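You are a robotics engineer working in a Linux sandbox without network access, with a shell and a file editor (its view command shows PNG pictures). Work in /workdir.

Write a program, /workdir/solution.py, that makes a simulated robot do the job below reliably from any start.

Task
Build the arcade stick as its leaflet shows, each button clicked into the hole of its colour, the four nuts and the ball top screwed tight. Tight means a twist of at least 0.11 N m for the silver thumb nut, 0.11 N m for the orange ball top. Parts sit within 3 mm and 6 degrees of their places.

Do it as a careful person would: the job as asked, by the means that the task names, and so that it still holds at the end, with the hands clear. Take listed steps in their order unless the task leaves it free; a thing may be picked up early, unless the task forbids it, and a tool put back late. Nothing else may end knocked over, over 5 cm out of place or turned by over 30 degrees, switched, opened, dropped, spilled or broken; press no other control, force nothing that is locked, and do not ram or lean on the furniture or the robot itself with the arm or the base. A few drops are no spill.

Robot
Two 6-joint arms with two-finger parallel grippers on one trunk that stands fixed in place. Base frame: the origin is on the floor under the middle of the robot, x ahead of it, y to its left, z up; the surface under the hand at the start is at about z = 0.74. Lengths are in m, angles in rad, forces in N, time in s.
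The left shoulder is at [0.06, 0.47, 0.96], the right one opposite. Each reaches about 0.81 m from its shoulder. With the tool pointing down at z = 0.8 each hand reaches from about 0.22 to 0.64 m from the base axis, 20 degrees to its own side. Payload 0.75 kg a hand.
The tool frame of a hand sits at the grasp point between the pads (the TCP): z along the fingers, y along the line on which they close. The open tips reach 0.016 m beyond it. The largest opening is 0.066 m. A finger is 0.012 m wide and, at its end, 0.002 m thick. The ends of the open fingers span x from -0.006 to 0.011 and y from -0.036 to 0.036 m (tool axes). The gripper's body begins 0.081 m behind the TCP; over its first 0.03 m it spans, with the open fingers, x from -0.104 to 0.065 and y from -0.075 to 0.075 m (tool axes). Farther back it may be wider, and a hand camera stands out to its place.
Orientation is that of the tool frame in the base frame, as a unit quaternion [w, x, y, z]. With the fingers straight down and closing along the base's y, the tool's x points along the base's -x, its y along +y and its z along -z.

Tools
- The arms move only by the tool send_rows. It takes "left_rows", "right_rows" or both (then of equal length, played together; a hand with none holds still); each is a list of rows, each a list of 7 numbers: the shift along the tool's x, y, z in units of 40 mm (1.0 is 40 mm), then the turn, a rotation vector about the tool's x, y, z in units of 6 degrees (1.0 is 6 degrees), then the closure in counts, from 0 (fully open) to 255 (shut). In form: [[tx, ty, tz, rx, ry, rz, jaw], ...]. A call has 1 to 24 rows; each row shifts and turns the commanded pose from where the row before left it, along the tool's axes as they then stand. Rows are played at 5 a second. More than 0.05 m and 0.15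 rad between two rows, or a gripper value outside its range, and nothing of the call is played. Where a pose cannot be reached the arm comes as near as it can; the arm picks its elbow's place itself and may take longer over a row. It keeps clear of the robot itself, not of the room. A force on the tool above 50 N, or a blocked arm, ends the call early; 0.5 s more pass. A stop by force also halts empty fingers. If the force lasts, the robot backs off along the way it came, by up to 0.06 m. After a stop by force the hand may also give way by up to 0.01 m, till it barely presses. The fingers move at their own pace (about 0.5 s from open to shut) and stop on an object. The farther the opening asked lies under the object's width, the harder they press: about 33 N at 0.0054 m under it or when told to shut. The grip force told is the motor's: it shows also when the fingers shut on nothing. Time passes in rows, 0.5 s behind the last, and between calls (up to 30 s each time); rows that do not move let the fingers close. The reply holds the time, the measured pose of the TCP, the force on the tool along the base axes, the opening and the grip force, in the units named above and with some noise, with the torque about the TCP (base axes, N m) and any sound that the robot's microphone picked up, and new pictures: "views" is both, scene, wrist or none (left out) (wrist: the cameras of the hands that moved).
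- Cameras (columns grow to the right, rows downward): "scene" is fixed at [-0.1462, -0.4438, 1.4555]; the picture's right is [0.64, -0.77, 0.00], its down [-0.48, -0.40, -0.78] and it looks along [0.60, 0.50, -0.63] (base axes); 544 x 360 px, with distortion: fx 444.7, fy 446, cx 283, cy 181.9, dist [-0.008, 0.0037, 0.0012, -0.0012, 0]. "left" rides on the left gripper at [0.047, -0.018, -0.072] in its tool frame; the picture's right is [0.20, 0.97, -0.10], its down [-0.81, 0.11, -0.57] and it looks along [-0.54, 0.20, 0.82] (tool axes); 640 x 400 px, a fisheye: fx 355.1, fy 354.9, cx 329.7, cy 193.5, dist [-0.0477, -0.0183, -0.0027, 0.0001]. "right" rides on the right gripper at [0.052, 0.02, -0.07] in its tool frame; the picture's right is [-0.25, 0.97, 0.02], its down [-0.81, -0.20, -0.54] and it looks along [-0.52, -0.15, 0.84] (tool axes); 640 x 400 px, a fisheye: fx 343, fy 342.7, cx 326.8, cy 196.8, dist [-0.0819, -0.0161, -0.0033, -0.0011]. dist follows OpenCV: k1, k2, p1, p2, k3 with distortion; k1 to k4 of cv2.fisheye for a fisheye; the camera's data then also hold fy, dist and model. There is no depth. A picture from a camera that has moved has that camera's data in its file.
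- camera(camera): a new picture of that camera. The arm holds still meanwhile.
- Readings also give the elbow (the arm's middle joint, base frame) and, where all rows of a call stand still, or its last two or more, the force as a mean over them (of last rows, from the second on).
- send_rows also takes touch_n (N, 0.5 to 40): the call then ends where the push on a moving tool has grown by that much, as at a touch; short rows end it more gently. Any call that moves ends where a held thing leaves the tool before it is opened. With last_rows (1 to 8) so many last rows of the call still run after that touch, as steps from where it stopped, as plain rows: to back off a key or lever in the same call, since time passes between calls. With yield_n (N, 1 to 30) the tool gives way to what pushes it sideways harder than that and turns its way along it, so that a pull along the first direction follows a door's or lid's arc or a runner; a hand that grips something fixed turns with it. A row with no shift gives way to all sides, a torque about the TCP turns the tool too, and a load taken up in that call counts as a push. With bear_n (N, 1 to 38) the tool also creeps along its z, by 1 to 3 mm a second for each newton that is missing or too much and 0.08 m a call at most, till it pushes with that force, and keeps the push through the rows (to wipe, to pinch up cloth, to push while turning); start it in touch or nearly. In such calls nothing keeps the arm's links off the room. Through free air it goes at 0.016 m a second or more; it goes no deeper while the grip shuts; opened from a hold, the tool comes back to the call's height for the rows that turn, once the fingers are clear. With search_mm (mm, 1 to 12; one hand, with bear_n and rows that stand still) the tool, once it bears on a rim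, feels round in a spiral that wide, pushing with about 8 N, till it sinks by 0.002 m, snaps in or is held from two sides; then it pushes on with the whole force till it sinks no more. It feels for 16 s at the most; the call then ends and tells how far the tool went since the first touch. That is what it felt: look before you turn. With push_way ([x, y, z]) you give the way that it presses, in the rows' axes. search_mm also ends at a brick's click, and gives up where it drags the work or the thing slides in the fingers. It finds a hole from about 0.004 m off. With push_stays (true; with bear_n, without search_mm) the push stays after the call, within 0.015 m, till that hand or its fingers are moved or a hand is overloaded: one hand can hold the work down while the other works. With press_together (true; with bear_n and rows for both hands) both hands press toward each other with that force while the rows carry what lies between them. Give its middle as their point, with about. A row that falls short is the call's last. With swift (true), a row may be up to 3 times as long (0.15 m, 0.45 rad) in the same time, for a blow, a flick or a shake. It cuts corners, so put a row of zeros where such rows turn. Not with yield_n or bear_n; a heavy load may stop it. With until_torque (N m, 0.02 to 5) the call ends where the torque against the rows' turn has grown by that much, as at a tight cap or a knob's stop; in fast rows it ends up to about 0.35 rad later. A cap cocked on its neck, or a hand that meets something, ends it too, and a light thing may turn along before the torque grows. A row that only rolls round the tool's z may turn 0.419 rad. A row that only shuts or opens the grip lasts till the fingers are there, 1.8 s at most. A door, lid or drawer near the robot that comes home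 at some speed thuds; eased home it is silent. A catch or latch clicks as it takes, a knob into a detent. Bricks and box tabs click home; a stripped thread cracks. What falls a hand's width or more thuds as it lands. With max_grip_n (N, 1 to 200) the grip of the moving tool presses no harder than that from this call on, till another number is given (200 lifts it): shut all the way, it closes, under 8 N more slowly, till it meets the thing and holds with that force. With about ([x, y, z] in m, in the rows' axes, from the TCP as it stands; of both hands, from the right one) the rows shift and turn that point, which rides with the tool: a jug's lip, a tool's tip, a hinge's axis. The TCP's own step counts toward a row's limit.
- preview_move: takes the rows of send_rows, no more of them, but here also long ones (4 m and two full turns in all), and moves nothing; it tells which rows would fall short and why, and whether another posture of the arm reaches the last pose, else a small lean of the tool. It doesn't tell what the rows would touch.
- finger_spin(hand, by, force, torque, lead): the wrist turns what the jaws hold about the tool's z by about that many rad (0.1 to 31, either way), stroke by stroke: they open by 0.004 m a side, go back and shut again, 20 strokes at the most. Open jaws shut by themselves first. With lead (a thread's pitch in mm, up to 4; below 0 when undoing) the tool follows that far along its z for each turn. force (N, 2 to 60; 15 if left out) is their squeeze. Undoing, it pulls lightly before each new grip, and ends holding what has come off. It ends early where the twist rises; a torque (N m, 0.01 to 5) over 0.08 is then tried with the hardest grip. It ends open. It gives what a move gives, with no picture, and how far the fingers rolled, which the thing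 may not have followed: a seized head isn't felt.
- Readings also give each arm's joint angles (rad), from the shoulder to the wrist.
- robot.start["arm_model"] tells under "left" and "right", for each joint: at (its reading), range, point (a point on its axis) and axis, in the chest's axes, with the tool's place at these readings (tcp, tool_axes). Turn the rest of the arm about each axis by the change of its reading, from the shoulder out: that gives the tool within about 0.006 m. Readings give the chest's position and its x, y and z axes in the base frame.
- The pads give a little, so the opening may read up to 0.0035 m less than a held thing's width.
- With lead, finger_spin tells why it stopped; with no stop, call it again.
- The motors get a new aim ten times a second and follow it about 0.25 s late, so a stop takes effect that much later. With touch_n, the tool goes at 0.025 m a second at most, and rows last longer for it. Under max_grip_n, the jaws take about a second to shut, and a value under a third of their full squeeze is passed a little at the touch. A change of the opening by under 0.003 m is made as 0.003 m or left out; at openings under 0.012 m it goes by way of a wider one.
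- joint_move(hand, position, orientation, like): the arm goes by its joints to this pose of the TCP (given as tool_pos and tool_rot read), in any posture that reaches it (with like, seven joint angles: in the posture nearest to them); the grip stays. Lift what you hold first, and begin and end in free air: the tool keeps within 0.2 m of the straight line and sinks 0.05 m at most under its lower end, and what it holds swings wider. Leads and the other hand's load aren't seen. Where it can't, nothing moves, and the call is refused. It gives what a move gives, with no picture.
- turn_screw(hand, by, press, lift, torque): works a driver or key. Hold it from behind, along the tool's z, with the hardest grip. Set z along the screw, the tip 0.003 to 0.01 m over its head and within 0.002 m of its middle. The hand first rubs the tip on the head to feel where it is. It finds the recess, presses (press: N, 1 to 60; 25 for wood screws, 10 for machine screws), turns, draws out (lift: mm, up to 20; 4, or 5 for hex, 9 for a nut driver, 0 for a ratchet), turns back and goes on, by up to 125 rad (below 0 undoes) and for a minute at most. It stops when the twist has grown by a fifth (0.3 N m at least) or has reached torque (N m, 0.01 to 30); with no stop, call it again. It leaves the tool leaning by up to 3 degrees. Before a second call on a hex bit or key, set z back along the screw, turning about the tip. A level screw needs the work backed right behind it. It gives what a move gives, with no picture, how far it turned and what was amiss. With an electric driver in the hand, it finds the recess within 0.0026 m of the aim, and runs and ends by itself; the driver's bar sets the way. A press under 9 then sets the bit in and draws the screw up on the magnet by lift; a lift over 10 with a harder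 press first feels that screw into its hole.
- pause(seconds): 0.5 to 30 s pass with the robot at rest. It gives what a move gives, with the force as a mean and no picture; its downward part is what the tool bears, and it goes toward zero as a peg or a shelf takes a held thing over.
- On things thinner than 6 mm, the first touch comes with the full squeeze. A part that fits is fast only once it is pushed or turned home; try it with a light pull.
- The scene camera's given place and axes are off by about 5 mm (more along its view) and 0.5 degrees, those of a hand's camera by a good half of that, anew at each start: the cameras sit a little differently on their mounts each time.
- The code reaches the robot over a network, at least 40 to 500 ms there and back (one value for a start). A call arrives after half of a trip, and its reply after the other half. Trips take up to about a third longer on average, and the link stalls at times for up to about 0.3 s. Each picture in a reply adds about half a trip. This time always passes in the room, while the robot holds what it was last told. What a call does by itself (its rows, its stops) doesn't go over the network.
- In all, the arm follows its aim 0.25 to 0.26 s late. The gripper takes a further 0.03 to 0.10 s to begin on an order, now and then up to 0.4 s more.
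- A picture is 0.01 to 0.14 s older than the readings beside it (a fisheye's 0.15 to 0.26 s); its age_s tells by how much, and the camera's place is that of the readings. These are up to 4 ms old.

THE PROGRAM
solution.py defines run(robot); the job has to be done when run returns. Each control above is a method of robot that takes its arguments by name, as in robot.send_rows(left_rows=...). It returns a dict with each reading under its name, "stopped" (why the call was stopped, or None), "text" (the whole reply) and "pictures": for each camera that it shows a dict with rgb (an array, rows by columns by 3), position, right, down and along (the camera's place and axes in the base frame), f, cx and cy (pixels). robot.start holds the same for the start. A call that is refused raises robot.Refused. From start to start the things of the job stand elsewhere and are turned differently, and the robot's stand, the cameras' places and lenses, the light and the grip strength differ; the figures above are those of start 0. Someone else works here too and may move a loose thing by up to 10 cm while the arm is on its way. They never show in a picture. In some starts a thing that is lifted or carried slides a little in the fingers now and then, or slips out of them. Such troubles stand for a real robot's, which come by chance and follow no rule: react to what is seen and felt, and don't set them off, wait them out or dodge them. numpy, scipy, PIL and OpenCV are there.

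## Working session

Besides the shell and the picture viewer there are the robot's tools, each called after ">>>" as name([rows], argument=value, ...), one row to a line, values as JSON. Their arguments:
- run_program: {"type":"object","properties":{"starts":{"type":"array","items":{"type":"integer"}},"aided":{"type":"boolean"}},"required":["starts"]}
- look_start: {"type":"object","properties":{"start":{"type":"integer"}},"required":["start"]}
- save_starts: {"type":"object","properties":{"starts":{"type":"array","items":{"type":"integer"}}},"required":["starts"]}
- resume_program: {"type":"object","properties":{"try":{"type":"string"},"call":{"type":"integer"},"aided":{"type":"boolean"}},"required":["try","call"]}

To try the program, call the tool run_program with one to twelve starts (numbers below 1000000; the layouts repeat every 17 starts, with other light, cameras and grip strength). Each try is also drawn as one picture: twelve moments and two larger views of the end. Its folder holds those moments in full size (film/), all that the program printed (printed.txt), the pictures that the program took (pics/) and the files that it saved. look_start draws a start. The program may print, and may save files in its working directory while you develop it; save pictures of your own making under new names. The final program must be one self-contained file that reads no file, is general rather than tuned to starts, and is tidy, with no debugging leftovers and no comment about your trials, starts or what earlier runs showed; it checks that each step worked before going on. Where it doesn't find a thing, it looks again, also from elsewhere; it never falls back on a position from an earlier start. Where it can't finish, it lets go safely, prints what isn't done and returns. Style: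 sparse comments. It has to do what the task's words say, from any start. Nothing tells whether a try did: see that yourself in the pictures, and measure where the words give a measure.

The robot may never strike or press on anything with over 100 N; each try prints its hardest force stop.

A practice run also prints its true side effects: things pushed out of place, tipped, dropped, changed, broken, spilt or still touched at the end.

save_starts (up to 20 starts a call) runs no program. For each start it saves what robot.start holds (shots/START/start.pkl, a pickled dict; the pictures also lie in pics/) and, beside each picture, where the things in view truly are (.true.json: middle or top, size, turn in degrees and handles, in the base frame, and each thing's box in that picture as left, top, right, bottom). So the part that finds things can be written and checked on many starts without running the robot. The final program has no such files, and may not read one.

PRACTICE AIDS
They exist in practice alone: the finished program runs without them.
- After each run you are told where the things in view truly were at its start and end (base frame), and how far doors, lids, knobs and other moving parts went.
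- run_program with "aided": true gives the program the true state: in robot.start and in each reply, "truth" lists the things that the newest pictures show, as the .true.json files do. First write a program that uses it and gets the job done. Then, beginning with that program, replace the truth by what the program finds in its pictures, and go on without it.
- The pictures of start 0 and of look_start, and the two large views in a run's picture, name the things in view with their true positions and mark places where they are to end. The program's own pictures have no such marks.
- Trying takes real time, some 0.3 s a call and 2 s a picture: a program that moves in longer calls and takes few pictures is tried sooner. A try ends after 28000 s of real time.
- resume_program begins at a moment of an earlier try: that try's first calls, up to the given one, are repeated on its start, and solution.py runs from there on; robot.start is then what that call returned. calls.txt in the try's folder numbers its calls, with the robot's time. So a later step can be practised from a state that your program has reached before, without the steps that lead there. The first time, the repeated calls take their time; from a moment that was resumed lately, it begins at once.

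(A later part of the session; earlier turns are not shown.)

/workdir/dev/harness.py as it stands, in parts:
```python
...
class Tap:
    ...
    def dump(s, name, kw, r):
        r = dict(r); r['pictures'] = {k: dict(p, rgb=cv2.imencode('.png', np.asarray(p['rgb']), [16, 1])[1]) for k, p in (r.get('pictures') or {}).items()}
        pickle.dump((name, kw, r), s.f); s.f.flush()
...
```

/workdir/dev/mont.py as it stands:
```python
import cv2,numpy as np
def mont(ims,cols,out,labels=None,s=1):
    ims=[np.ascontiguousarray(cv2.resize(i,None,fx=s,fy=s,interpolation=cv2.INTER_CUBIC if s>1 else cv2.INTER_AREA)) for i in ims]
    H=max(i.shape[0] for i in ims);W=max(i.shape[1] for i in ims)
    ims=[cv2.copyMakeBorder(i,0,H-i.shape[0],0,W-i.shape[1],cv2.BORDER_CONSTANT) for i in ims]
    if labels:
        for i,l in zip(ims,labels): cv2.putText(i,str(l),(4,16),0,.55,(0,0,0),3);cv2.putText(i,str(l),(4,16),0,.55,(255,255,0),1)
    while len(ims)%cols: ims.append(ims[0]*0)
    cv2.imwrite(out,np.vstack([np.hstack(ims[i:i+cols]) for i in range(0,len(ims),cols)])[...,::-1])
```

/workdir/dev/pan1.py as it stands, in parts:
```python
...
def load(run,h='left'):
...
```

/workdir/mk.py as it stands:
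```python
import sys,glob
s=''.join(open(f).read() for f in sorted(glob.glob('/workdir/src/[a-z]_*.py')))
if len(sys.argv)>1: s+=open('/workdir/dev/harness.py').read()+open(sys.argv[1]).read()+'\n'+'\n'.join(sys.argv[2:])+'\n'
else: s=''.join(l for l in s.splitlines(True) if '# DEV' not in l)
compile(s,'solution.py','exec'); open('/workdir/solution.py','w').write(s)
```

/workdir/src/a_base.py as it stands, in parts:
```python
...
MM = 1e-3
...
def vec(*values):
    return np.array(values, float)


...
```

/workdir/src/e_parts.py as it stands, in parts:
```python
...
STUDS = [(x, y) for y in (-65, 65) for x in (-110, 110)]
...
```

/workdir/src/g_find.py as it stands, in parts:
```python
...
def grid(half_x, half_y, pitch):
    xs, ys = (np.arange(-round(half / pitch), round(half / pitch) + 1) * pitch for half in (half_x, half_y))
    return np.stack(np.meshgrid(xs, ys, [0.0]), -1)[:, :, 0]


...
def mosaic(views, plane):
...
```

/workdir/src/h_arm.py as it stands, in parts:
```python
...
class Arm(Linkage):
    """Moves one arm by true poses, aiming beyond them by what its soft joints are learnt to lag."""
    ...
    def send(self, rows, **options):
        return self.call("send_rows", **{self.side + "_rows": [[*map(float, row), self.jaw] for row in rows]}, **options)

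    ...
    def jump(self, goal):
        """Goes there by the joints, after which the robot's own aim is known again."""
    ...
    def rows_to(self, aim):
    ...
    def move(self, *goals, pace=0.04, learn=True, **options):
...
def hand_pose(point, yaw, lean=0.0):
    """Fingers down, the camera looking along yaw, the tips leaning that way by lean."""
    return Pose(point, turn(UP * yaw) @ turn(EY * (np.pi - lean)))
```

```bash
cd /workdir && cat src/g_find.py src/h_arm.py
```

```text
MAT_COLOUR, UNSEEN_COLOUR = vec(100, 140, 114), vec(160, 135, 100)
BENCH_MIDDLE, BENCH_HALF = vec(0.46, 0.08, 0.748), (0.3, 0.62)
BENCH_DEPTH = 450


def grid(half_x, half_y, pitch):
    xs, ys = (np.arange(-round(half / pitch), round(half / pitch) + 1) * pitch for half in (half_x, half_y))
    return np.stack(np.meshgrid(xs, ys, [0.0]), -1)[:, :, 0]


def ramp(x, low, high):
    return np.clip((x - low) / (high - low), 0, 1)


def tones(rgb):
    """Redness, blueness and brightness on a log scale."""
    red, green, blue = np.moveaxis(np.log(rgb + 8), -1, 0)
    return red - green, blue - green, np.log((rgb.max(-1) + 8) / 148)


def likeness(kind, rgb):
    red, blue, light = tones(rgb)
    if kind == "mat":
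        return ramp(red, -0.12, -0.22) * ramp(light, -1.1, -0.8)
    if kind in ("red", "board"):
        return ramp(red, 0.35, 0.6) * ramp(blue, -0.65, -0.4)
    if kind == "ball":
        return ramp(red, 0.3, 0.45) * ramp(blue, -0.35, -0.6)
    if kind == "yellow":
        return ramp(abs(red - 0.15), 0.35, 0.25) * ramp(blue, -0.45, -0.85)
    if kind == "green":
        return ramp(red, -0.36, -0.55) * ramp(blue, -0.24, -0.42)
    if kind == "blue":
        return ramp(blue, 0.15, 0.35)
    if kind == "case":
        return ramp(light, -0.2, -0.45) * ramp(np.ptp(rgb, axis=-1), 30, 17)
    if kind == "panel":
        return ramp(rgb.min(-1), 110, 140) * ramp(np.hypot(red, blue), 0.3, 0.18)
    if kind in ("sleeve", "washer"):
        dark = ramp(light, -0.3, -1.0) if kind == "sleeve" else ramp(light, 0, -0.4)
        return dark * ramp(np.ptp(rgb, axis=-1), 30, 14)
    grey = ramp(np.hypot(red, blue), 0.3, 0.05)
    return grey if kind == "lever" else grey * ramp(light, -0.6, 0.3)


def match(view, kind, pattern, pitch, pose, span, yaws):
    """Slides and turns a flat pattern about a pose to where the picture agrees with it best."""
    half = np.array(pattern.shape[::-1]) // 2 * pitch
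    plane = grid(half[0] + span, half[1] + span, pitch)
    best = (-np.inf, pose)
    for yaw in yaws:
        frame = pose.turned(turn(UP * yaw))
        rgb, free = view.sample(frame(plane))
        score = cv2.matchTemplate(np.float32((2 * likeness(kind, rgb) - 1) * free), np.float32(pattern), cv2.TM_CCORR)
        row, column = np.unravel_index(score.argmax(), score.shape)
        if score.max() > best[0]:
            best = (score.max(), Pose(frame(plane[row, column] + vec(*half, 0)), frame.R))
    return best[1]


def pattern_of(kind, pitch):
    plane = grid(140, 95, pitch)[..., :2]
    x, y = abs(plane[..., 0]), plane[..., 1]
    if kind == "case":
        return np.where((x < 123) & (abs(y) < 78), 1.0, np.where((x > 129) | (abs(y) > 84), -1.5, 0.0))
    pattern = np.where((x < 125) & (y < 80) & (y > -50), 1.0, -1.0)
    for place, radius in [(SEAT, 25)] + [(place, 12 if colour == "white" else 18) for colour, place in HOLES]:
        pattern[norm(plane - place) < radius] = -1.5
    return pattern


def spot(view, thing, span, swing):
    """Fits the case or the panel in one picture, up to span and swing away from where it is believed to be."""
    size, pose = thing.shape.radius / np.hypot(125, 80), thing.pose + thing.shape.middle
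    for pitch, step in ((6, 8 * DEG), (3, 2 * DEG)):
        yaws = np.arange(-round(swing / step), round(swing / step) + 1) * step
        pose = match(view, thing.kind, pattern_of(thing.kind, pitch), pitch * size, pose, span, yaws)
        span, swing = 12 * MM, 6 * DEG
    poses = [pose + -thing.shape.middle]
    if thing.kind == "case":
        poses.append(poses[0].turned(turn(UP * np.pi)))
    reaches = (16, 10, 6, 4, 3, 2) if thing.kind == "case" else (6, 6, 4, 3, 2)
    return max((Fit([view], thing.shape, pose, [0.02] * 3 + [0.08] * 3, reaches) for pose in poses), key=merit)


def merit(fit):
    return fit.support * min(fit.share / 0.6, 1)


def mosaic(views, plane):
    total, weights = 0, 1e-9
    for view in views:
        rgb, free = view.sample(plane)
        sight = view.pose.p - plane
        weight = free * sight[..., 2] ** 6 / norm(sight) ** 8
        total, weights = total + rgb * weight[..., None], weights + weight
    return (total + 1e-9 * UNSEEN_COLOUR) / weights[..., None]


def outside(points, solid):
    """How far points lie outside a convex solid, seen from above."""
    corners = cv2.convexHull(np.float32(solid[:, :2]))[:, 0]
    normals = unit((np.roll(corners, -1, 0) - corners) @ np.array([[0, -1], [1, 0]]))
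    return (points[..., :2] @ normals.T - (corners * normals).sum(1)).max(-1)


def resting_poses(kind, shape, place):
    """The ways in which a part can rest about a place: first standing, then fallen over."""
    yaws = {"board": range(0, 180, 10), "lever": range(0, 90, 10)}.get(kind, (0,))
    yield [flat_pose(place, yaw * DEG) for yaw in yaws]
    if kind in BUTTONS + ("nut", "sleeve"):
        tilt, span = (84, 360) if kind in BUTTONS else (90, 180)
        turns = [turn(UP * yaw * DEG) @ turn(EY * tilt * DEG) for yaw in range(0, span, 20)]
        turns += [turn(EY * np.pi)] * (kind in BUTTONS)
        points = np.vstack(shape.solids)
        yield [Pose(place - R @ shape.middle * vec(1, 1, 0) - UP * (points @ R[2]).min(), R) for R in turns]


def best_views(views, point, radius, count):
    rim = (ring(radius, 0, count=12) + point)[None]
    scores = [view.sample(rim)[1].mean() ** 3 / norm(view.pose.p - point) for view in views]
    return [views[i] for i in np.argsort(scores)[::-1][:count] if scores[i] > 0.4 * max(scores)]


class World:
    """What the pictures have shown: the things, their common size and where the mat is bare."""

    def __init__(self):
        self.scale, self.shapes, self.things = 1.0, {}, []
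        self.resize(0.965)
        self.case = Thing("case", flat_pose(BENCH_MIDDLE + 0.04 * EX, -np.pi / 2), self.shapes)
        self.panel = Thing("panel", flat_pose(BENCH_MIDDLE + vec(0.02, 0.2, 0.014)), self.shapes)
        self.ground = grid(*BENCH_HALF, 3 * MM) + BENCH_MIDDLE * vec(1, 1, 0)
        self.bare, self.seen = np.zeros((2,) + self.ground.shape[:2])

    @property
    def size(self):
        return self.scale * MM

    @property
    def level(self):
        return self.case.pose.p[2] - FEET * self.size

    def resize(self, factor):
        self.scale *= factor
        self.shapes.update(part_shapes(self.scale))

    def of_kind(self, kind):
        return [thing for thing in self.things if thing.kind == kind]

    def clear_view(self, view, thing=None):
        """The view without what other things hide."""
        point = None if thing is None else thing.middle
        others = [other for other in self.things if other is not thing]
        if point is not None:
            line = point + unit(view.pose.p - point) * np.arange(0.01, 0.2, 0.005)[:, None]
            others = [other for other in others if other.seat is None and any(
                ((outside(line, solid) < thing.shape.radius) & (line[:, 2] < solid[:, 2].max() + 0.01)).any()
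                and outside(point, solid) > 0 for solid in other.solids)]
        return view.without([solid for other in others for solid in other.solids])

    def note_ground(self, view):
        plane = self.ground + UP * (self.level + 3 * MM)
        rgb, free = self.clear_view(view).sample(plane)
        weight = free / norm(view.pose.p - plane) ** 2
        self.bare += weight * likeness("mat", rgb)
        self.seen += weight

    def find_big(self, views, thing, span):
        swing = 48 * DEG if thing is self.case else np.pi
        fit = max((spot(view, thing, span, swing) for view in views), key=merit)
        if merit(fit) > 0.5:
            thing.pose = flat_pose(fit.pose.p, fit.pose.yaw)
        return merit(fit) > 0.5

    def calibrate(self, views, rough=False):
        sightings = []
        for view, thing in itertools.product(views, self.things):
            big = thing in (self.case, self.panel)
            if rough:
                fit = spot(view, thing, 0.04, 8 * DEG)
            elif big:
                fit = Fit([view], thing.shape, thing.pose, [5 * MM] * 3 + [0.02] * 3, (10, 6, 3, 2))
            else:
                fit = Fit([view], thing.shape, thing.pose, [3 * MM] * 3 + [0.01] * 3, (5, 2))
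            if fit.support > 0.6 and fit.share > (0.25 if big else 0.85):
                sightings.append((thing, fit.marks[0]))
        self.resize(adjust(sightings))
        for view in views:
            view.arm.settle(view)

    def find_parts(self, views, plane, kinds=tuple(PARTS)):
        """Adds those missing parts of these kinds that rest on the plane."""
        views = [self.clear_view(view) for view in views]
        pitch = norm(plane[0, 1] - plane[0, 0])
        pictures = {height: mosaic(views, plane + UP * height * MM) for height in (1, 12, 33)}
        for kind in kinds:
            shape = self.shapes[kind]
            likes = [np.float32(likeness(kind, pictures[height])) for height in ((33,) if kind == "lever" else (1, 12))]
            spread = shape.radius / pitch
            score = np.max([cv2.GaussianBlur(like, (0, 0), 0.55 * spread) - cv2.GaussianBlur(like, (0, 0), 1.6 * spread)
                            for like in likes], axis=0) * np.where(self.on_bench(plane), 1, 0.3)
            peaks = (score == ndimage.maximum_filter(score, int(spread) * 2 + 1)) & (score > 0.03)
            places = [place for place in plane[peaks][np.argsort(-score[peaks])] if self.vacant(place, kind)]
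            missing = PARTS[kind] - len(self.of_kind(kind))
            found = []
            for place in places[:missing + 10]:
                if sum(grade > 0.8 for grade, _ in found) < missing:
                    found.append(self.fit_resting(views, kind, place))
            for grade, pose in sorted(found, key=first, reverse=True):
                if grade > 0.45 and len(self.of_kind(kind)) < PARTS[kind] and self.vacant(pose(shape.middle), kind):
                    self.things.append(Thing(kind, pose, self.shapes))
                    self.things[-1].merit = grade  # DEV
                elif grade > 0.45: print('   rej', kind, round(grade, 2), (pose.p / MM).round())  # DEV

    def find_backdrop(self, views):
        """The leaflet stands behind the mat's far edge."""
        plane = self.ground + UP * self.level
        mat = ndimage.binary_opening(likeness("mat", mosaic(views, plane)) > 0.7, iterations=5)
        mat &= (abs(self.case.pose.inv(plane)[..., :2]) < (0.42, 0.26)).all(-1)
        points = plane[mat]
        angle = cv2.minAreaRect(np.float32(points[:, :2] / MM))[2] * DEG
        away = turn(UP * wrap(angle, np.pi / 2))
        self.backdrop = Pose(away[:, 0] * ((points @ away[:, 0]).max() + 25 * MM) + UP * self.level, away)

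    def on_bench(self, points):
        return abs(self.backdrop.inv(points)[..., 0] / self.size + BENCH_DEPTH / 2) < BENCH_DEPTH / 2

    def vacant(self, place, kind):
        room = min(0.6 * self.shapes[kind].radius, 8 * MM)
        return all(outside(place, np.vstack(thing.solids)) > room for thing in self.things)

    def fit_resting(self, views, kind, place):
        shape = self.shapes[kind]
        views = best_views(views, place + UP * 12 * MM, min(shape.radius, 0.02), 4)
        pitch = max(shape.radius / 10, 1.8 * MM)
        levels = (-MAT, 0, MAT) if kind in ("board", "washer") else (-MAT, -MAT / 2, 0)
        shifts = np.vstack([grid(6 * pitch, 6 * pitch, pitch).reshape(-1, 3) + UP * z * self.size for z in levels])
        found = [(0, None)]
        for poses in resting_poses(kind, shape, place) if views else ():
            for pose in scan(views, shape, poses, shifts, 0.8 * pitch)[:2]:
                fit = Fit(views, shape, pose, [4 * MM, 4 * MM, 1.2 * MM, 0.03, 0.03, 0.3], (6, 4, 2))
                found.append((merit(fit) * self.resemblance(views, kind, fit.pose), fit.pose))
            if max(map(first, found)) > 0.8:
                break
        return max(found, key=first)

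    def resemblance(self, views, kind, pose):
        """About 1 where the kind's colour fills the outline and does not go on beyond it."""
        shape = self.shapes[kind]
        solid = shape.solids[0]
        inner = pose(solid.mean(0) + (solid - solid.mean(0)) * vec(0.5, 0.7)[:, None, None])
        around = (ring(max(shape.radius, shape.height / 2) + 8 * MM, 0) + pose(shape.middle))[None]
        filled = np.concatenate([[0]] + [likeness(kind, rgb)[free] for rgb, free in (v.sample(inner) for v in views)])
        beyond = np.percentile(likeness(kind, mosaic(views, around)), 85) if kind in ("nut", "white", "sleeve") else 0.3
        return (ramp(filled.mean(), 0, 0.4 if kind in TINTS else 0.15) * (1.2 - 0.4 * ramp(beyond, 0.15, 0.45))
                * (1 if self.on_bench(pose.p) else 0.55))


def balance(arm, views):
    """Scales a camera's colours so that the mat has its usual green."""
    plane = grid(0.15, 0.3, 5 * MM) + BENCH_MIDDLE
    pixels = np.vstack([rgb[free] for rgb, free in (view.sample(plane) for view in views)])
    red, blue, light = tones(pixels)
    arm.gain = MAT_COLOUR / np.median(pixels[(red + blue < -0.25) & (red < -0.08) & (light > -0.9)], axis=0)
    for view in views:
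        view.rgb *= np.float32(arm.gain)


WIDEST = 0.066
SAG = vec(0, -18, -8, 0, 0, 0) * 1e-3
FRICTION = vec(4, 10, 10, 3, 4, 7) * 1e-3


class Trouble(Exception):
    """A step did not work out and has to be looked at again."""


class Arm(Linkage):
    """Moves one arm by true poses, aiming beyond them by what its soft joints are learnt to lag."""

    def __init__(self, robot, side):
        super().__init__(robot.start, side)
        self.robot, self.jaw = robot, 0
        self.read(robot.start)
        self.lag = np.c_[SAG, FRICTION]
        self.lag_doubt = np.tile(np.diag([4e-3, 2e-3]) ** 2, (6, 1, 1))
        self.aim, self.in_step = self.q + SAG, False

    def read(self, reply):
        self.q, self.opening = self.joints(reply), reply[self.side + "_width"]
        self.q = self.inverse(Pose(reply[self.side + "_tool_pos"], self.forward(self.q).R))

    @property
    def tool(self):
        return self.forward(self.q + self.offsets)

    def call(self, control, **arguments):
        reply = getattr(self.robot, control)(**arguments)
        self.read(reply)
        return reply

    def send(self, rows, **options):
        return self.call("send_rows", **{self.side + "_rows": [[*map(float, row), self.jaw] for row in rows]}, **options)

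    def lose_step(self):
        self.aim, self.in_step = self.q + self.lag[:, 0], False
        self.lag_doubt[:, 0, 0] += 0.01 ** 2

    def jump(self, goal):
        """Goes there by the joints, after which the robot's own aim is known again."""
        aim = self.inverse(goal) - self.offsets + SAG
        pose = self.forward(aim)
        self.call("joint_move", hand=self.side, position=pose.p.tolist(),
                  orientation=np.roll(Rotation.from_matrix(pose.R).as_quat(), 1).tolist(),
                  like=np.insert(aim * self.signs, 2, 0).tolist())
        self.aim, self.in_step, self.lag[:, 0] = aim, True, SAG

    def course(self, start, goal, pace):
        """Joint angles along a straight line; the roll about the tool is the last joint's own."""
        ends = [self.inverse(pose) - self.offsets for pose in (start, goal)]
        swing = max(norm(turn_of(goal.R @ start.R.T)), abs(ends[1][5] - ends[0][5]))
        count = int(max(norm(goal.p - start.p), 0.3 * swing) / pace) + 1
        course = []
        for share in np.arange(1, count + 1) / count:
            axis = unit(start.axis + share * (goal.axis - start.axis))
            q = self.inverse(Pose(start.p + share * (goal.p - start.p), turn_onto(start.axis, axis) @ start.R))
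            course.append(np.r_[(q - self.offsets)[:5], ends[0][5] + share * (ends[1][5] - ends[0][5])])
        return course

    def rows_to(self, aim):
        aim = np.clip(aim, JOINT_LOW - 0.1, JOINT_HIGH + 0.04)
        step = self.forward(self.aim).inv @ self.forward(aim)
        count = int(max(norm(step.p) / 0.048, norm(turn_of(step.R)) / 0.145)) + 1
        poses = [self.forward(q) for q in np.linspace(self.aim, aim, count + 1)]
        self.aim = aim
        steps = [a.inv @ b for a, b in zip(poses, poses[1:])]
        return [np.r_[step.p / 0.04, turn_of(step.R) / (6 * DEG)] for step in steps]

    def move(self, *goals, pace=0.04, learn=True, **options):
        course = [q for a, b in zip((self.tool,) + goals, goals) for q in self.course(a, b, pace)]
        before, turning, way, rows = self.q, self.q, np.zeros(6), []
        for q in course:
            moved = abs(q - turning) > 4e-4
            way, turning = np.where(moved, np.sign(q - turning), way), np.where(moved, q, turning)
            rows += self.rows_to(q + self.lag[:, 0] + way * self.lag[:, 1])
        for start in range(0, len(rows), 24):
            reply = self.send(rows[start:start + 24], **options)
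            if reply["stopped"] or "short" in reply["text"]:
                self.lose_step()
                raise Trouble(f"the {self.side} arm stopped: {reply['stopped'] or 'out of reach'}")
        if learn:
            self.learn_lag(course[-1] - self.q, way, abs(course[-1] - before)[:5].max())

    def learn_lag(self, shortfall, way, travel):
        self.lag_doubt[:, 0, 0] += (5e-4 + 0.02 * min(travel, 0.3)) ** 2
        self.lag_doubt[:, 1, 1] += 3e-4 ** 2
        effect = np.c_[np.ones(6), way]
        spread = np.einsum("jab,jb->ja", self.lag_doubt, effect)
        gain = spread / ((spread * effect).sum(1) + (8e-4 + 0.02 * min(travel, 0.1)) ** 2)[:, None] * abs(way)[:, None]
        self.lag += gain * np.clip(shortfall, -0.03, 0.03)[:, None]
        self.lag[:, 1] = np.clip(self.lag[:, 1], 0.3 * FRICTION, 2.5 * FRICTION)
        self.lag_doubt -= gain[:, :, None] * spread[:, None, :]

    def grip(self, opening, **options):
        self.jaw = int(np.clip(round(255 * (1 - opening / WIDEST)), 0, 255))
        return self.send([np.zeros(6)], **options)

    def look(self):
        view = self.view(self.robot.camera(camera=self.side)["pictures"][self.side], self.opening)
        view.mask_fingers()
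        return view


def hand_pose(point, yaw, lean=0.0):
    """Fingers down, the camera looking along yaw, the tips leaning that way by lean."""
    return Pose(point, turn(UP * yaw) @ turn(EY * (np.pi - lean)))
```

```bash
cd /workdir && cat dev/lib.py dev/stageb.py dev/harness.py dev/x1.py dev/allb.sh; ls runs | head -50; ls start0/pics
```

```text
import glob,pickle,os,sys,time
DEBUG=True
_d=os.path.dirname(os.path.abspath(__file__))
for _f in sorted(glob.glob(_d+'/../src/[a-y]_*.py')): exec(compile(open(_f).read(),_f,'exec'))
from mont import mont
np.set_printoptions(precision=2,suppress=True,linewidth=200)
def q2R(q): return Rotation.from_quat([q[1],q[2],q[3],q[0]]).as_matrix()
def told(p): return Pose(p['position'],Rotation.from_matrix(np.array([p['right'],p['down'],p['along']]).T).as_matrix())
def draw(v,items,s=2,crop=None):
    im=cv2.resize(v.rgb.clip(0,255).astype(np.uint8),None,fx=s,fy=s,interpolation=cv2.INTER_CUBIC)
    cs,_=cv2.findContours(cv2.resize(v.free,None,fx=s,fy=s,interpolation=0),cv2.RETR_LIST,cv2.CHAIN_APPROX_SIMPLE); cv2.drawContours(im,cs,-1,(120,120,255),1)
    for sh,pose in items:
        X=sh if isinstance(sh,np.ndarray) else sh.edges(pose.inv(v.pose.p))[0]
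        for u in (v.project(pose(X))+.5)*s-.5: cv2.circle(im,tuple((u*16).astype(int).tolist()),16,(255,0,255),-1,cv2.LINE_AA,4)
    if crop is not None:
        c=(v.project(crop[0])*s).astype(int); h=int(crop[1]*s); im=cv2.getRectSubPix(im,(2*h,2*h),(float(c[0]),float(c[1])))
    return im
def survey(run,tags=None):
    S,L=pickle.load(open(glob.glob(f'/workdir/runs/{run}/log.pkl')[0],'rb')); V=[]; A={}
    for h in('right','left'):
        a=A[h]=Linkage(S,h); vs=[]
        for l in L:
            if l['h']==h and l['r']['pictures'] and l['r'][h+'_width']>.06: v=a.view(l['r']['pictures'][h],l['r'][h+'_width']); v.tag=l['tag']; vs.append(v)
        a.find_mount(vs)
        for v in vs: a.settle(v); v.mask_fingers()
        V+=vs
    return S,A,V
os.system('rm -f /workdir/v/[ab].png')
from lib import *
RUNS=[os.path.basename(d) for d in sorted(glob.glob('/workdir/runs/00[89]*'))]
KIND=dict(encoder='board',lever='lever',control='panel',shaft='sleeve',dust='washer',silver='nut',red='red',yellow='yellow',green='green',blue='blue',small='white')
def stage(run):
    S,A,V=survey(run); t0=time.time(); W=World()
    for a in A.values(): balance(a,[v for v in V if v.arm is a])
    ok=W.find_big(V,W.case,.22),W.find_big(V,W.panel,.25); W.things+=[W.case,W.panel]
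    W.calibrate(V,True); W.calibrate(V); W.find_backdrop(V); t1=time.time()
    pl=grid(*BENCH_HALF,2*MM)+vec(*BENCH_MIDDLE[:2],W.level)
    W.find_parts(V,pl,list(PARTS)[:7]); W.calibrate(V); pl[...,2]=W.level; W.find_parts(V,pl); W.calibrate(V)
    e=[];msg=[]
    for t in S['truth']:
        k=KIND[t['name'].split()[0]]; c=sorted(W.of_kind(k),key=lambda h:norm(h.middle-t['centre']))
        if not c or norm(c[0].middle-t['centre'])>.012: msg.append(('MISS',k,t['centre'],t['tilt'])); continue
        e.append((c[0].middle-t['centre'])/MM); ti=np.arccos(c[0].pose.R[2,2])/DEG
        if abs(ti-t['tilt'])>4 or t['tilt']: msg.append((k,round(ti),t['tilt']))
    print(run[-3:],ok,len(W.things),f'{W.scale:.3f}',round(W.backdrop.yaw/DEG),round(W.backdrop.inv(W.case.pose.p)[0]/MM),np.mean(e,0),np.std(e,0),round(W.level/MM-np.mean(e,0)[2]-np.median([t['foot_top_z'][0] for t in S['truth']])/MM,1),msg,[(t.kind,round(float(t.merit),2)) for t in W.things[2:] if t.merit<.65],round(t1-t0),round(time.time()-t1),flush=True)
    for v in V: W.note_ground(v)
    return S,A,V,W
if __name__=='__main__':
    for r in RUNS:
        if len(sys.argv)>1 and r[-3:] not in sys.argv: continue
        D=stage(r)
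        for v in D[2]: v.rgb=v.rgb.astype(np.float16)
        pickle.dump(D,open(f'/tmp/b{r[-3:]}.pkl','wb'))


import pickle, time, sys
np.set_printoptions(precision=2, suppress=True, linewidth=200)
class Tap:
    def __init__(s, robot):
        s.robot, s.start, s.Refused, s.n = robot, robot.start, robot.Refused, 0
        s.f = open('calls.pkl', 'wb'); s.dump('start', {}, robot.start); s.last = robot.start
    def dump(s, name, kw, r):
        r = dict(r); r['pictures'] = {k: dict(p, rgb=cv2.imencode('.png', np.asarray(p['rgb']), [16, 1])[1]) for k, p in (r.get('pictures') or {}).items()}
        pickle.dump((name, kw, r), s.f); s.f.flush()
    def __getattr__(s, name):
        if name.startswith('__'): raise AttributeError(name)
        def f(**kw):
            s.n += 1
            try: r = getattr(s.robot, name)(**kw)
            except s.Refused as e: s.dump(name, kw, {'refused': str(e)}); raise
            s.dump(name, kw, r)
            if 'clock' in r: s.last = r
            return r
        return f
    def __reduce__(s): return (dict, ())
def extra(r):
    return ' | '.join(l for l in r['text'].split('\n') if not l.startswith(('clock', 'left_', 'right_', 'chest', 'left joints', 'right joints')))
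def run(robot):
    robot=Tap(robot); rng=np.random.default_rng(1); out=[]
    for side,p in(('left',vec(.5,.17,.88)),('right',vec(.36,-.2,.86))):
        a=Arm(robot,side); g=hand_pose(p,0); a.jump(g); print('jump',(a.tool.p-g.p)/MM)
        for i in range(3): a.move(g); print((a.tool.p-g.p)/MM,end='')
        for amp in(4,1.5,.7):
            E=[]
            for i in range(14):
                q0=a.q; g=Pose(a.tool.p,g.R)+rng.normal(0,amp,3)*MM; a.move(g); E.append((a.tool.p-g.p)/MM); out.append((side,amp,q0,a.inverse(g),a.q,a.aim,a.lag.copy()))
            print(amp,np.sqrt(np.mean(np.square(E),0)),a.lag.T*1e3)
        for pace in(.004,.015):
          for i in range(3):
            a.move(g+UP*.02); e0=(a.tool.p-g.p)/MM; a.move(g,pace=pace); e1=(a.tool.p-g.p)/MM; a.call('pause',seconds=1); print(e0,e1,(a.tool.p-g.p)/MM)
        a.jump(hand_pose(vec(.3,.4*np.sign(p[1]),.98),0))
    pickle.dump(out,open('out.pkl','wb'))
export OMP_NUM_THREADS=1; (python3 stageb.py 102 103 104 105 106 107 108 109 > /tmp/o1 2>&1 & python3 stageb.py 110 111 112 113 114 115 117 118 >/tmp/o2 2>&1; wait); cat /tmp/o1 /tmp/o2
002_start0
003_start0
004_start0
005_start0
006_start0
008_start102
008_start103
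008_start104
008_start105
009_start106
009_start107
009_start108
009_start109
009_start110
009_start111
009_start112
009_start113
009_start114
009_start115
009_start117
009_start118
010_start0
000_left.json
000_left.png
000_right.json
000_right.png
000_scene.json
000_scene.png
```

View /workdir/start0/pics/000_scene.png

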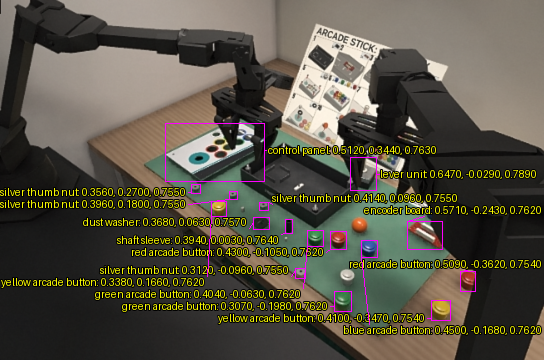

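```bash
cd /workdir && ls -la /tmp/b1*.pkl | head -20; cat > dev/top.py <<'E'
from lib import *
ims=[]
for n in sys.argv[1:]:
    S,A,V,W=pickle.load(open(f'/tmp/b{n}.pkl','rb'))
    for v in V: v.rgb=v.rgb.astype(np.float32)
    pl=grid(.33,.6,1.25*MM)+vec(.47,.08,W.level+.005)
    im=mosaic(V,pl).clip(0,255).astype(np.uint8).copy()
    def px(p): return tuple(((p[:2]-pl[0,0,:2])/(1.25*MM)).round().astype(int).tolist())
    for s in(.47,-.47): cv2.circle(im,px(vec(.06,s,0)),int(.585/1.25/MM),(255,255,0),1)
    for t in W.things: cv2.circle(im,px(t.middle),2,(255,0,255),-1)
    for s in STUDS: cv2.circle(im,px(W.case.pose(vec(*s,0)*W.size)),3,(255,0,0),-1)
    ims.append(np.ascontiguousarray(im.transpose(1,0,2)[::-1,::-1]))
from PIL import Image
Image.fromarray(np.vstack([np.hstack(ims[i:i+2]) for i in range(0,len(ims),2)])).save('/workdir/v/a.png')
E
cd dev && python3 top.py 102 111 113 118
```

```text
-rw-r--r-- 1 agent agent 45128981 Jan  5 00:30 /tmp/b102.pkl
-rw-r--r-- 1 agent agent 45128978 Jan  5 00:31 /tmp/b103.pkl
-rw-r--r-- 1 agent agent 45128978 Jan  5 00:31 /tmp/b104.pkl
-rw-r--r-- 1 agent agent 45128986 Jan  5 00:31 /tmp/b105.pkl
-rw-r--r-- 1 agent agent 45128980 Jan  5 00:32 /tmp/b106.pkl
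-rw-r--r-- 1 agent agent 45128983 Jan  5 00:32 /tmp/b107.pkl
-rw-r--r-- 1 agent agent 45128975 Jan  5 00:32 /tmp/b108.pkl
-rw-r--r-- 1 agent agent 45128982 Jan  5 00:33 /tmp/b109.pkl
-rw-r--r-- 1 agent agent 45128984 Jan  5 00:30 /tmp/b110.pkl
-rw-r--r-- 1 agent agent 45128981 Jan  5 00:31 /tmp/b111.pkl
-rw-r--r-- 1 agent agent 45128991 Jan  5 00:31 /tmp/b112.pkl
-rw-r--r-- 1 agent agent 45128979 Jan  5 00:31 /tmp/b113.pkl
-rw-r--r-- 1 agent agent 45128985 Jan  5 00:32 /tmp/b114.pkl
-rw-r--r-- 1 agent agent 45128977 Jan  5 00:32 /tmp/b115.pkl
-rw-r--r-- 1 agent agent 45128986 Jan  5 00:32 /tmp/b117.pkl
-rw-r--r-- 1 agent agent 45128983 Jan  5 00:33 /tmp/b118.pkl
```

View /workdir/v/a.png

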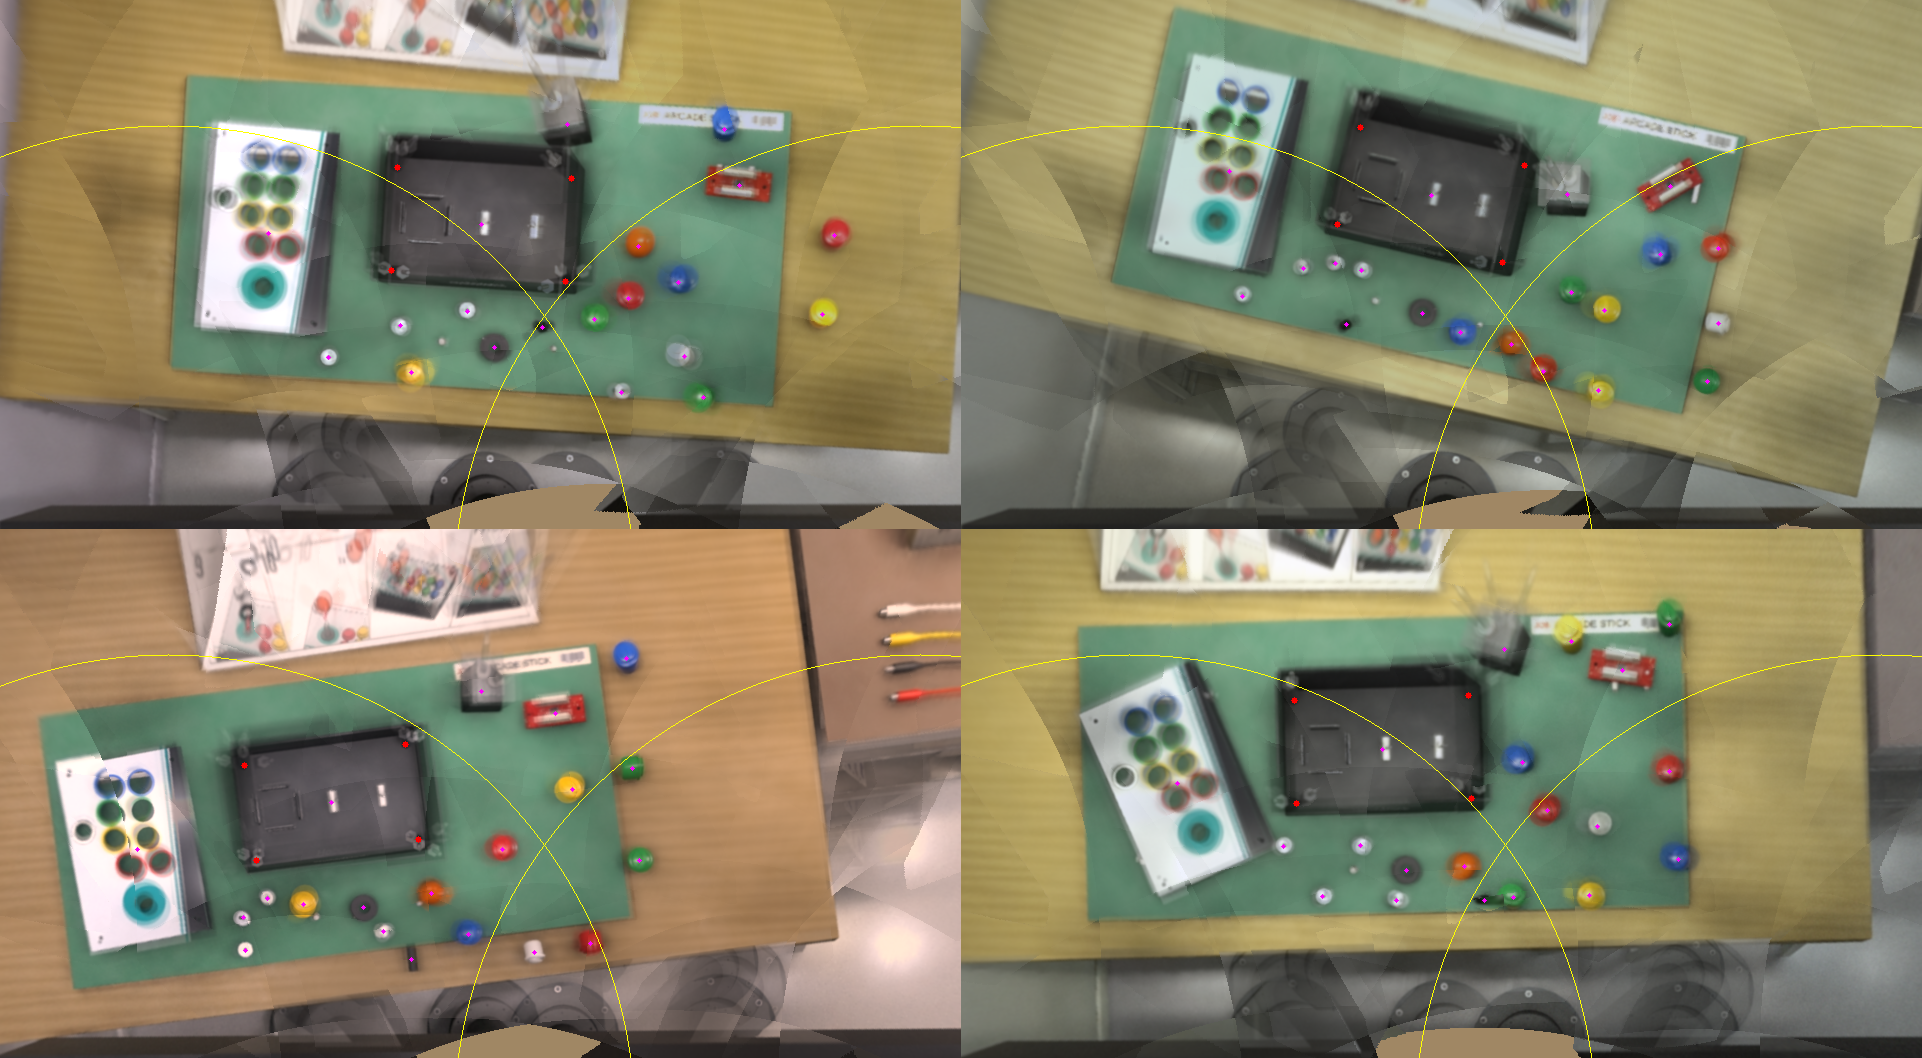

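```bash
cd /workdir/dev && cat > t.py <<'E'
from lib import *
o=pickle.load(open('../runs/010_start0/out.pkl','rb'))
np.set_printoptions(precision=1,suppress=True,linewidth=200)
for j in (0,1,2):
    print('J',j+1)
    for side in('left','right'):
        r=[x for x in o if x[0]==side]
        print(' '.join(f'{(g[j]-q0[j])*1e3:.1f}/{(q[j]-q0[j])*1e3:.1f}/{(aim[j]-q[j])*1e3:.1f}' for _,amp,q0,g,q,aim,lag in r[2:36]))
E
python3 t.py
```

```text
J 1
0.3/0.4/-0.9 1.4/1.0/5.4 -5.0/-3.1/-8.1 2.1/3.0/3.8 -5.0/-5.1/-7.7 7.1/3.5/7.7 -23.1/-28.6/-1.2 1.3/4.3/5.0 1.4/3.1/4.3 12.4/14.4/3.1 -13.3/-16.2/-3.3 -5.3/-4.5/-4.6 -1.6/-0.6/-5.2 -1.6/-0.2/-6.4 3.0/0.5/6.3 0.3/2.3/-1.7 -1.0/0.1/-6.4 -2.9/-2.4/-6.5 1.4/0.0/6.6 -0.6/0.5/-7.2 2.1/4.2/3.9 2.2/1.0/5.7 0.4/1.8/3.8 -0.1/0.3/-1.7 -2.0/-0.9/-8.4 -4.2/-6.9/-5.5 2.1/-0.1/7.2 1.2/-0.1/8.0 0.9/2.7/5.7 0.2/-0.1/0.3 -0.8/-1.3/-6.0 0.7/1.5/5.7 -0.1/0.7/-0.9 -1.4/-1.9/-5.7
4.8/4.8/5.0 3.4/1.4/7.1 -9.2/-8.8/-3.0 -10.3/-11.8/-1.5 -6.6/-5.3/-3.4 -1.5/-0.9/-3.5 -10.7/-14.1/0.1 5.8/5.6/7.0 8.2/14.2/1.0 6.0/8.0/1.6 7.2/3.3/6.3 11.2/11.8/3.8 -1.6/-0.1/-4.7 -1.2/-1.6/-4.0 8.6/10.2/2.3 3.6/3.1/3.3 -0.8/0.6/-5.7 -5.0/-4.5/-5.8 2.2/0.8/4.0 -1.7/-0.5/-6.4 -9.8/-9.6/-6.1 6.4/6.2/3.4 -4.3/-5.3/-5.0 -8.8/-8.4/-5.8 0.8/0.1/4.2 -5.4/-5.1/-5.7 -0.2/-1.3/0.2 -2.3/-5.1/-2.8 0.2/0.1/0.5 -0.4/0.4/-4.8 0.2/0.0/0.2 -1.0/0.3/-5.8 0.4/-0.1/-0.2 -1.0/-0.1/-6.1
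J 2
-13.6/-20.6/-33.5 6.9/1.8/-8.6 -7.0/-5.5/-36.4 7.3/-1.8/-1.2 -7.1/-2.0/-38.9 -22.4/-25.4/-34.0 -13.4/-14.3/-34.6 -7.2/-8.9/-33.3 38.9/39.5/-3.5 14.7/21.9/-10.5 3.3/1.9/-6.6 20.5/22.7/-9.2 2.0/5.0/-11.1 1.5/4.4/-12.9 -5.0/-3.6/-41.5 -6.9/-4.4/-43.8 4.0/3.3/-11.7 4.4/6.4/-13.9 0.3/0.0/-27.7 -5.8/-11.3/-37.6 3.0/-2.4/-6.2 0.3/1.1/-23.7 -11.0/-9.8/-39.2 8.2/6.5/-6.5 0.2/-0.5/-22.0 9.6/10.4/-7.9 1.0/1.3/-7.8 4.9/9.0/-11.7 -1.1/0.6/-41.7 -1.0/-0.7/-41.7 -0.5/-4.3/-37.7 4.0/4.1/-9.1 -1.0/-3.2/-37.3 8.7/8.4/-8.3
2.6/0.7/-5.9 -3.4/-5.5/-26.3 1.5/-1.4/-2.9 13.5/14.8/-5.3 -1.7/-0.4/-28.1 13.5/12.7/-4.2 13.7/15.2/-6.1 -23.3/-18.0/-33.3 7.9/10.0/-9.0 7.4/8.1/-8.8 -10.6/-8.3/-34.7 16.3/10.4/-3.1 0.1/1.2/-20.1 -1.5/-4.4/-29.3 0.5/-1.0/-3.4 -3.6/-4.0/-29.2 6.5/8.3/-5.6 12.7/15.5/-7.8 2.9/3.1/-6.6 -5.1/-2.7/-33.1 -8.6/-13.0/-28.1 1.3/1.6/-6.1 -5.8/-8.7/-27.3 5.4/5.8/-5.7 -0.2/1.4/-18.6 3.5/3.7/-5.7 -0.0/1.9/-19.1 -0.6/-0.3/-28.9 -0.6/-2.0/-27.4 -0.5/0.1/-28.6 -1.5/-0.8/-29.0 -3.2/-1.4/-30.4 -2.7/-1.7/-30.6 1.6/-0.4/-4.5
J 3
19.6/30.9/-9.5 -20.1/-20.5/-20.3 19.2/19.3/-5.0 -9.1/2.1/-31.7 12.7/6.3/-1.6 26.1/30.1/-7.9 26.3/25.0/-4.7 9.8/10.9/-6.4 -63.9/-66.2/-25.6 -35.4/-48.4/-13.6 -8.2/-8.6/-17.9 -27.7/-28.2/-17.5 -3.1/-8.3/-12.5 -0.2/-0.1/-5.4 7.5/9.7/1.5 15.2/9.3/7.7 -12.0/-13.5/-11.7 -6.4/-10.5/-8.1 4.4/0.0/10.9 13.0/26.3/-3.7 3.1/19.5/-13.8 0.9/-1.9/-3.9 18.6/12.3/1.0 -7.1/-1.5/-20.3 -4.4/-7.4/-16.0 -11.2/-9.3/-19.1 -0.3/-3.3/-7.7 -10.2/-16.4/-11.9 2.2/-1.0/2.2 7.3/2.2/6.6 4.3/10.9/-2.3 -9.4/-7.2/-16.8 -1.2/-10.0/-7.3 -12.2/-3.7/-19.4
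-1.3/0.9/-14.7 20.8/21.7/-3.3 15.4/18.2/-5.6 -21.0/-17.4/-18.9 6.4/1.0/0.1 -3.0/-0.6/-18.5 -5.1/-7.0/-15.8 11.4/6.1/3.4 22.6/20.1/3.9 -8.4/-8.0/-14.5 5.9/2.9/5.6 -30.6/-20.6/-23.7 0.3/-2.5/-6.1 1.5/4.9/-2.0 2.7/7.4/-5.9 -2.2/-7.1/-17.0 -4.9/-6.4/-16.9 -14.1/-14.8/-16.8 4.8/3.5/-0.9 1.0/1.6/-1.9 14.1/14.3/-1.8 -3.3/-4.4/-16.0 -1.7/-2.4/-15.5 -11.3/-8.5/-18.7 8.1/7.9/-2.0 -4.0/-3.6/-17.7 0.7/-1.1/-0.3 4.4/3.0/0.5 2.0/3.3/-1.5 -1.4/-1.9/-16.7 4.4/3.0/0.6 3.8/3.7/0.2 3.4/-0.1/3.7 3.2/8.3/-3.1
```

```bash
cd /workdir && cat > dev/x2.py <<'E'
def run(robot):
    robot=Tap(robot); out=[]
    a=Arm(robot,'left'); g=hand_pose(vec(.48,.18,.88),0); a.jump(g); a.move(g)
    def step(d,n=1):
        rows=[]
        for k in range(n): rows+=a.rows_to(a.aim+d*1e-3/n)
        r=a.send(rows); out.append((a.aim,a.q,r['clock'],r['left_force']))
    e=vec(.6,1,-1,.4,.4,.5)
    for i in range(25): step(1.5*e)
    for i in range(35): step(-1.5*e)
    for i in range(14): step(5*e)
    for i in range(14): step(-5*e,4)
    pickle.dump(out,open('out.pkl','wb'))
E
python3 mk.py dev/x2.py
```

```text
(no output)
```

>>> run_program(starts=[0])

```text
start 0: the program ran to its end; ended at 93 s after 90 calls; force stops 0; side effects: none; picture: runs/011_start0/film.png
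truly, at the start (base frame, m): encoder board middle [0.571, -0.243, 0.762], turned 83.0 degrees; lever unit middle [0.647, -0.029, 0.789], turned -78.0 degrees; control panel middle [0.512, 0.344, 0.763], turned -5.0 degrees; shaft sleeve middle [0.394, 0.003, 0.764], turned 1.0 degrees; dust washer middle [0.368, 0.063, 0.757], turned -110.0 degrees; silver thumb nut middle [0.356, 0.27, 0.755], turned 30.0 degrees; silver thumb nut middle [0.312, -0.096, 0.755], turned -94.0 degrees; silver thumb nut middle [0.414, 0.096, 0.755], turned 57.0 degrees; silver thumb nut middle [0.396, 0.18, 0.755], turned -134.0 degrees; red arcade button middle [0.509, -0.362, 0.754], turned -25.0 degrees; red arcade button middle [0.43, -0.105, 0.762], turned -9.0 degrees; yellow arcade button middle [0.338, 0.166, 0.762], turned 128.0 degrees; yellow arcade button middle [0.41, -0.347, 0.754], turned 73.0 degrees; green arcade button middle [0.404, -0.063, 0.762], turned 76.0 degrees; green arcade button middle [0.307, -0.198, 0.762], turned -104.0 degrees; blue arcade button middle [0.45, -0.168, 0.762], turned 100.0 degrees
truly, at the end (base frame, m): encoder board middle [0.571, -0.243, 0.762], turned 83.0 degrees; lever unit middle [0.647, -0.029, 0.789], turned -78.0 degrees; control panel middle [0.512, 0.344, 0.763], turned -5.0 degrees; shaft sleeve middle [0.394, 0.003, 0.764], turned 1.0 degrees; dust washer middle [0.368, 0.063, 0.757], turned -110.0 degrees; silver thumb nut middle [0.356, 0.27, 0.755], turned 30.0 degrees; silver thumb nut middle [0.312, -0.096, 0.755], turned -94.0 degrees; silver thumb nut middle [0.414, 0.096, 0.755], turned 57.0 degrees; silver thumb nut middle [0.396, 0.18, 0.755], turned -134.0 degrees; red arcade button middle [0.509, -0.362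, 0.754], turned -25.0 degrees; red arcade button middle [0.43, -0.105, 0.762], turned -9.0 degrees; yellow arcade button middle [0.338, 0.166, 0.762], turned 128.0 degrees; yellow arcade button middle [0.41, -0.347, 0.754], turned 73.0 degrees; green arcade button middle [0.404, -0.063, 0.762], turned 76.0 degrees; green arcade button middle [0.307, -0.198, 0.762], turned -104.0 degrees; blue arcade button middle [0.45, -0.168, 0.762], turned 100.0 degrees
```

```bash
cd /workdir/dev && python3 -c "import matplotlib" ; cat > plot.py <<'E'
import numpy as np,cv2
def plot(series,w=520,h=300,title=''):
    im=np.full((h,w,3),255,np.uint8); cols=[(200,0,0),(0,140,0),(0,0,220),(200,120,0),(150,0,150),(0,150,150)]
    S=[(np.arange(len(s)),np.array(s,float)) if not isinstance(s,tuple) else tuple(np.array(x,float) for x in s) for s in series]
    x0,x1=min(s[0].min() for s in S),max(s[0].max() for s in S); y0,y1=min(s[1].min() for s in S),max(s[1].max() for s in S)
    for i,(x,y) in enumerate(S):
        P=np.c_[40+(x-x0)/(x1-x0+1e-12)*(w-50),h-20-(y-y0)/(y1-y0+1e-12)*(h-40)].astype(np.int32)
        cv2.polylines(im,[P],False,cols[i%6],1,cv2.LINE_AA)
        for p in P: cv2.circle(im,tuple(p.tolist()),2,cols[i%6],-1)
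    for t,p in((f'{y1:.1f}',(0,24)),(f'{y0:.1f}',(0,h-20)),(f'{x0:.1f}',(35,h-4)),(f'{x1:.1f}',(w-45,h-4)),(title,(w//2-40,12))): cv2.putText(im,t,p,0,.4,(0,0,0),1,cv2.LINE_AA)
    return im
def save(ims,n=3,f='a'):
    ims=list(ims)
    while len(ims)%n: ims.append(ims[0]*0)
    cv2.imwrite(f'/workdir/v/{f}.png',np.vstack([np.hstack(ims[i:i+n]) for i in range(0,len(ims),n)])[...,::-1])
E
cat > t.py <<'E'
from lib import *
from plot import *
o=pickle.load(open('../runs/011_start0/out.pkl','rb'))
A=np.array([x[0] for x in o])*1e3; Q=np.array([x[1] for x in o])*1e3
save([plot([(A[:,j]-Q[0,j],Q[:,j]-Q[0,j])],title=f'J{j+1}') for j in range(6)])
E
python3 t.py
```

```text
Traceback (most recent call last):
  File "<string>", line 1, in <module>
    import matplotlib
ModuleNotFoundError: No module named 'matplotlib'
```

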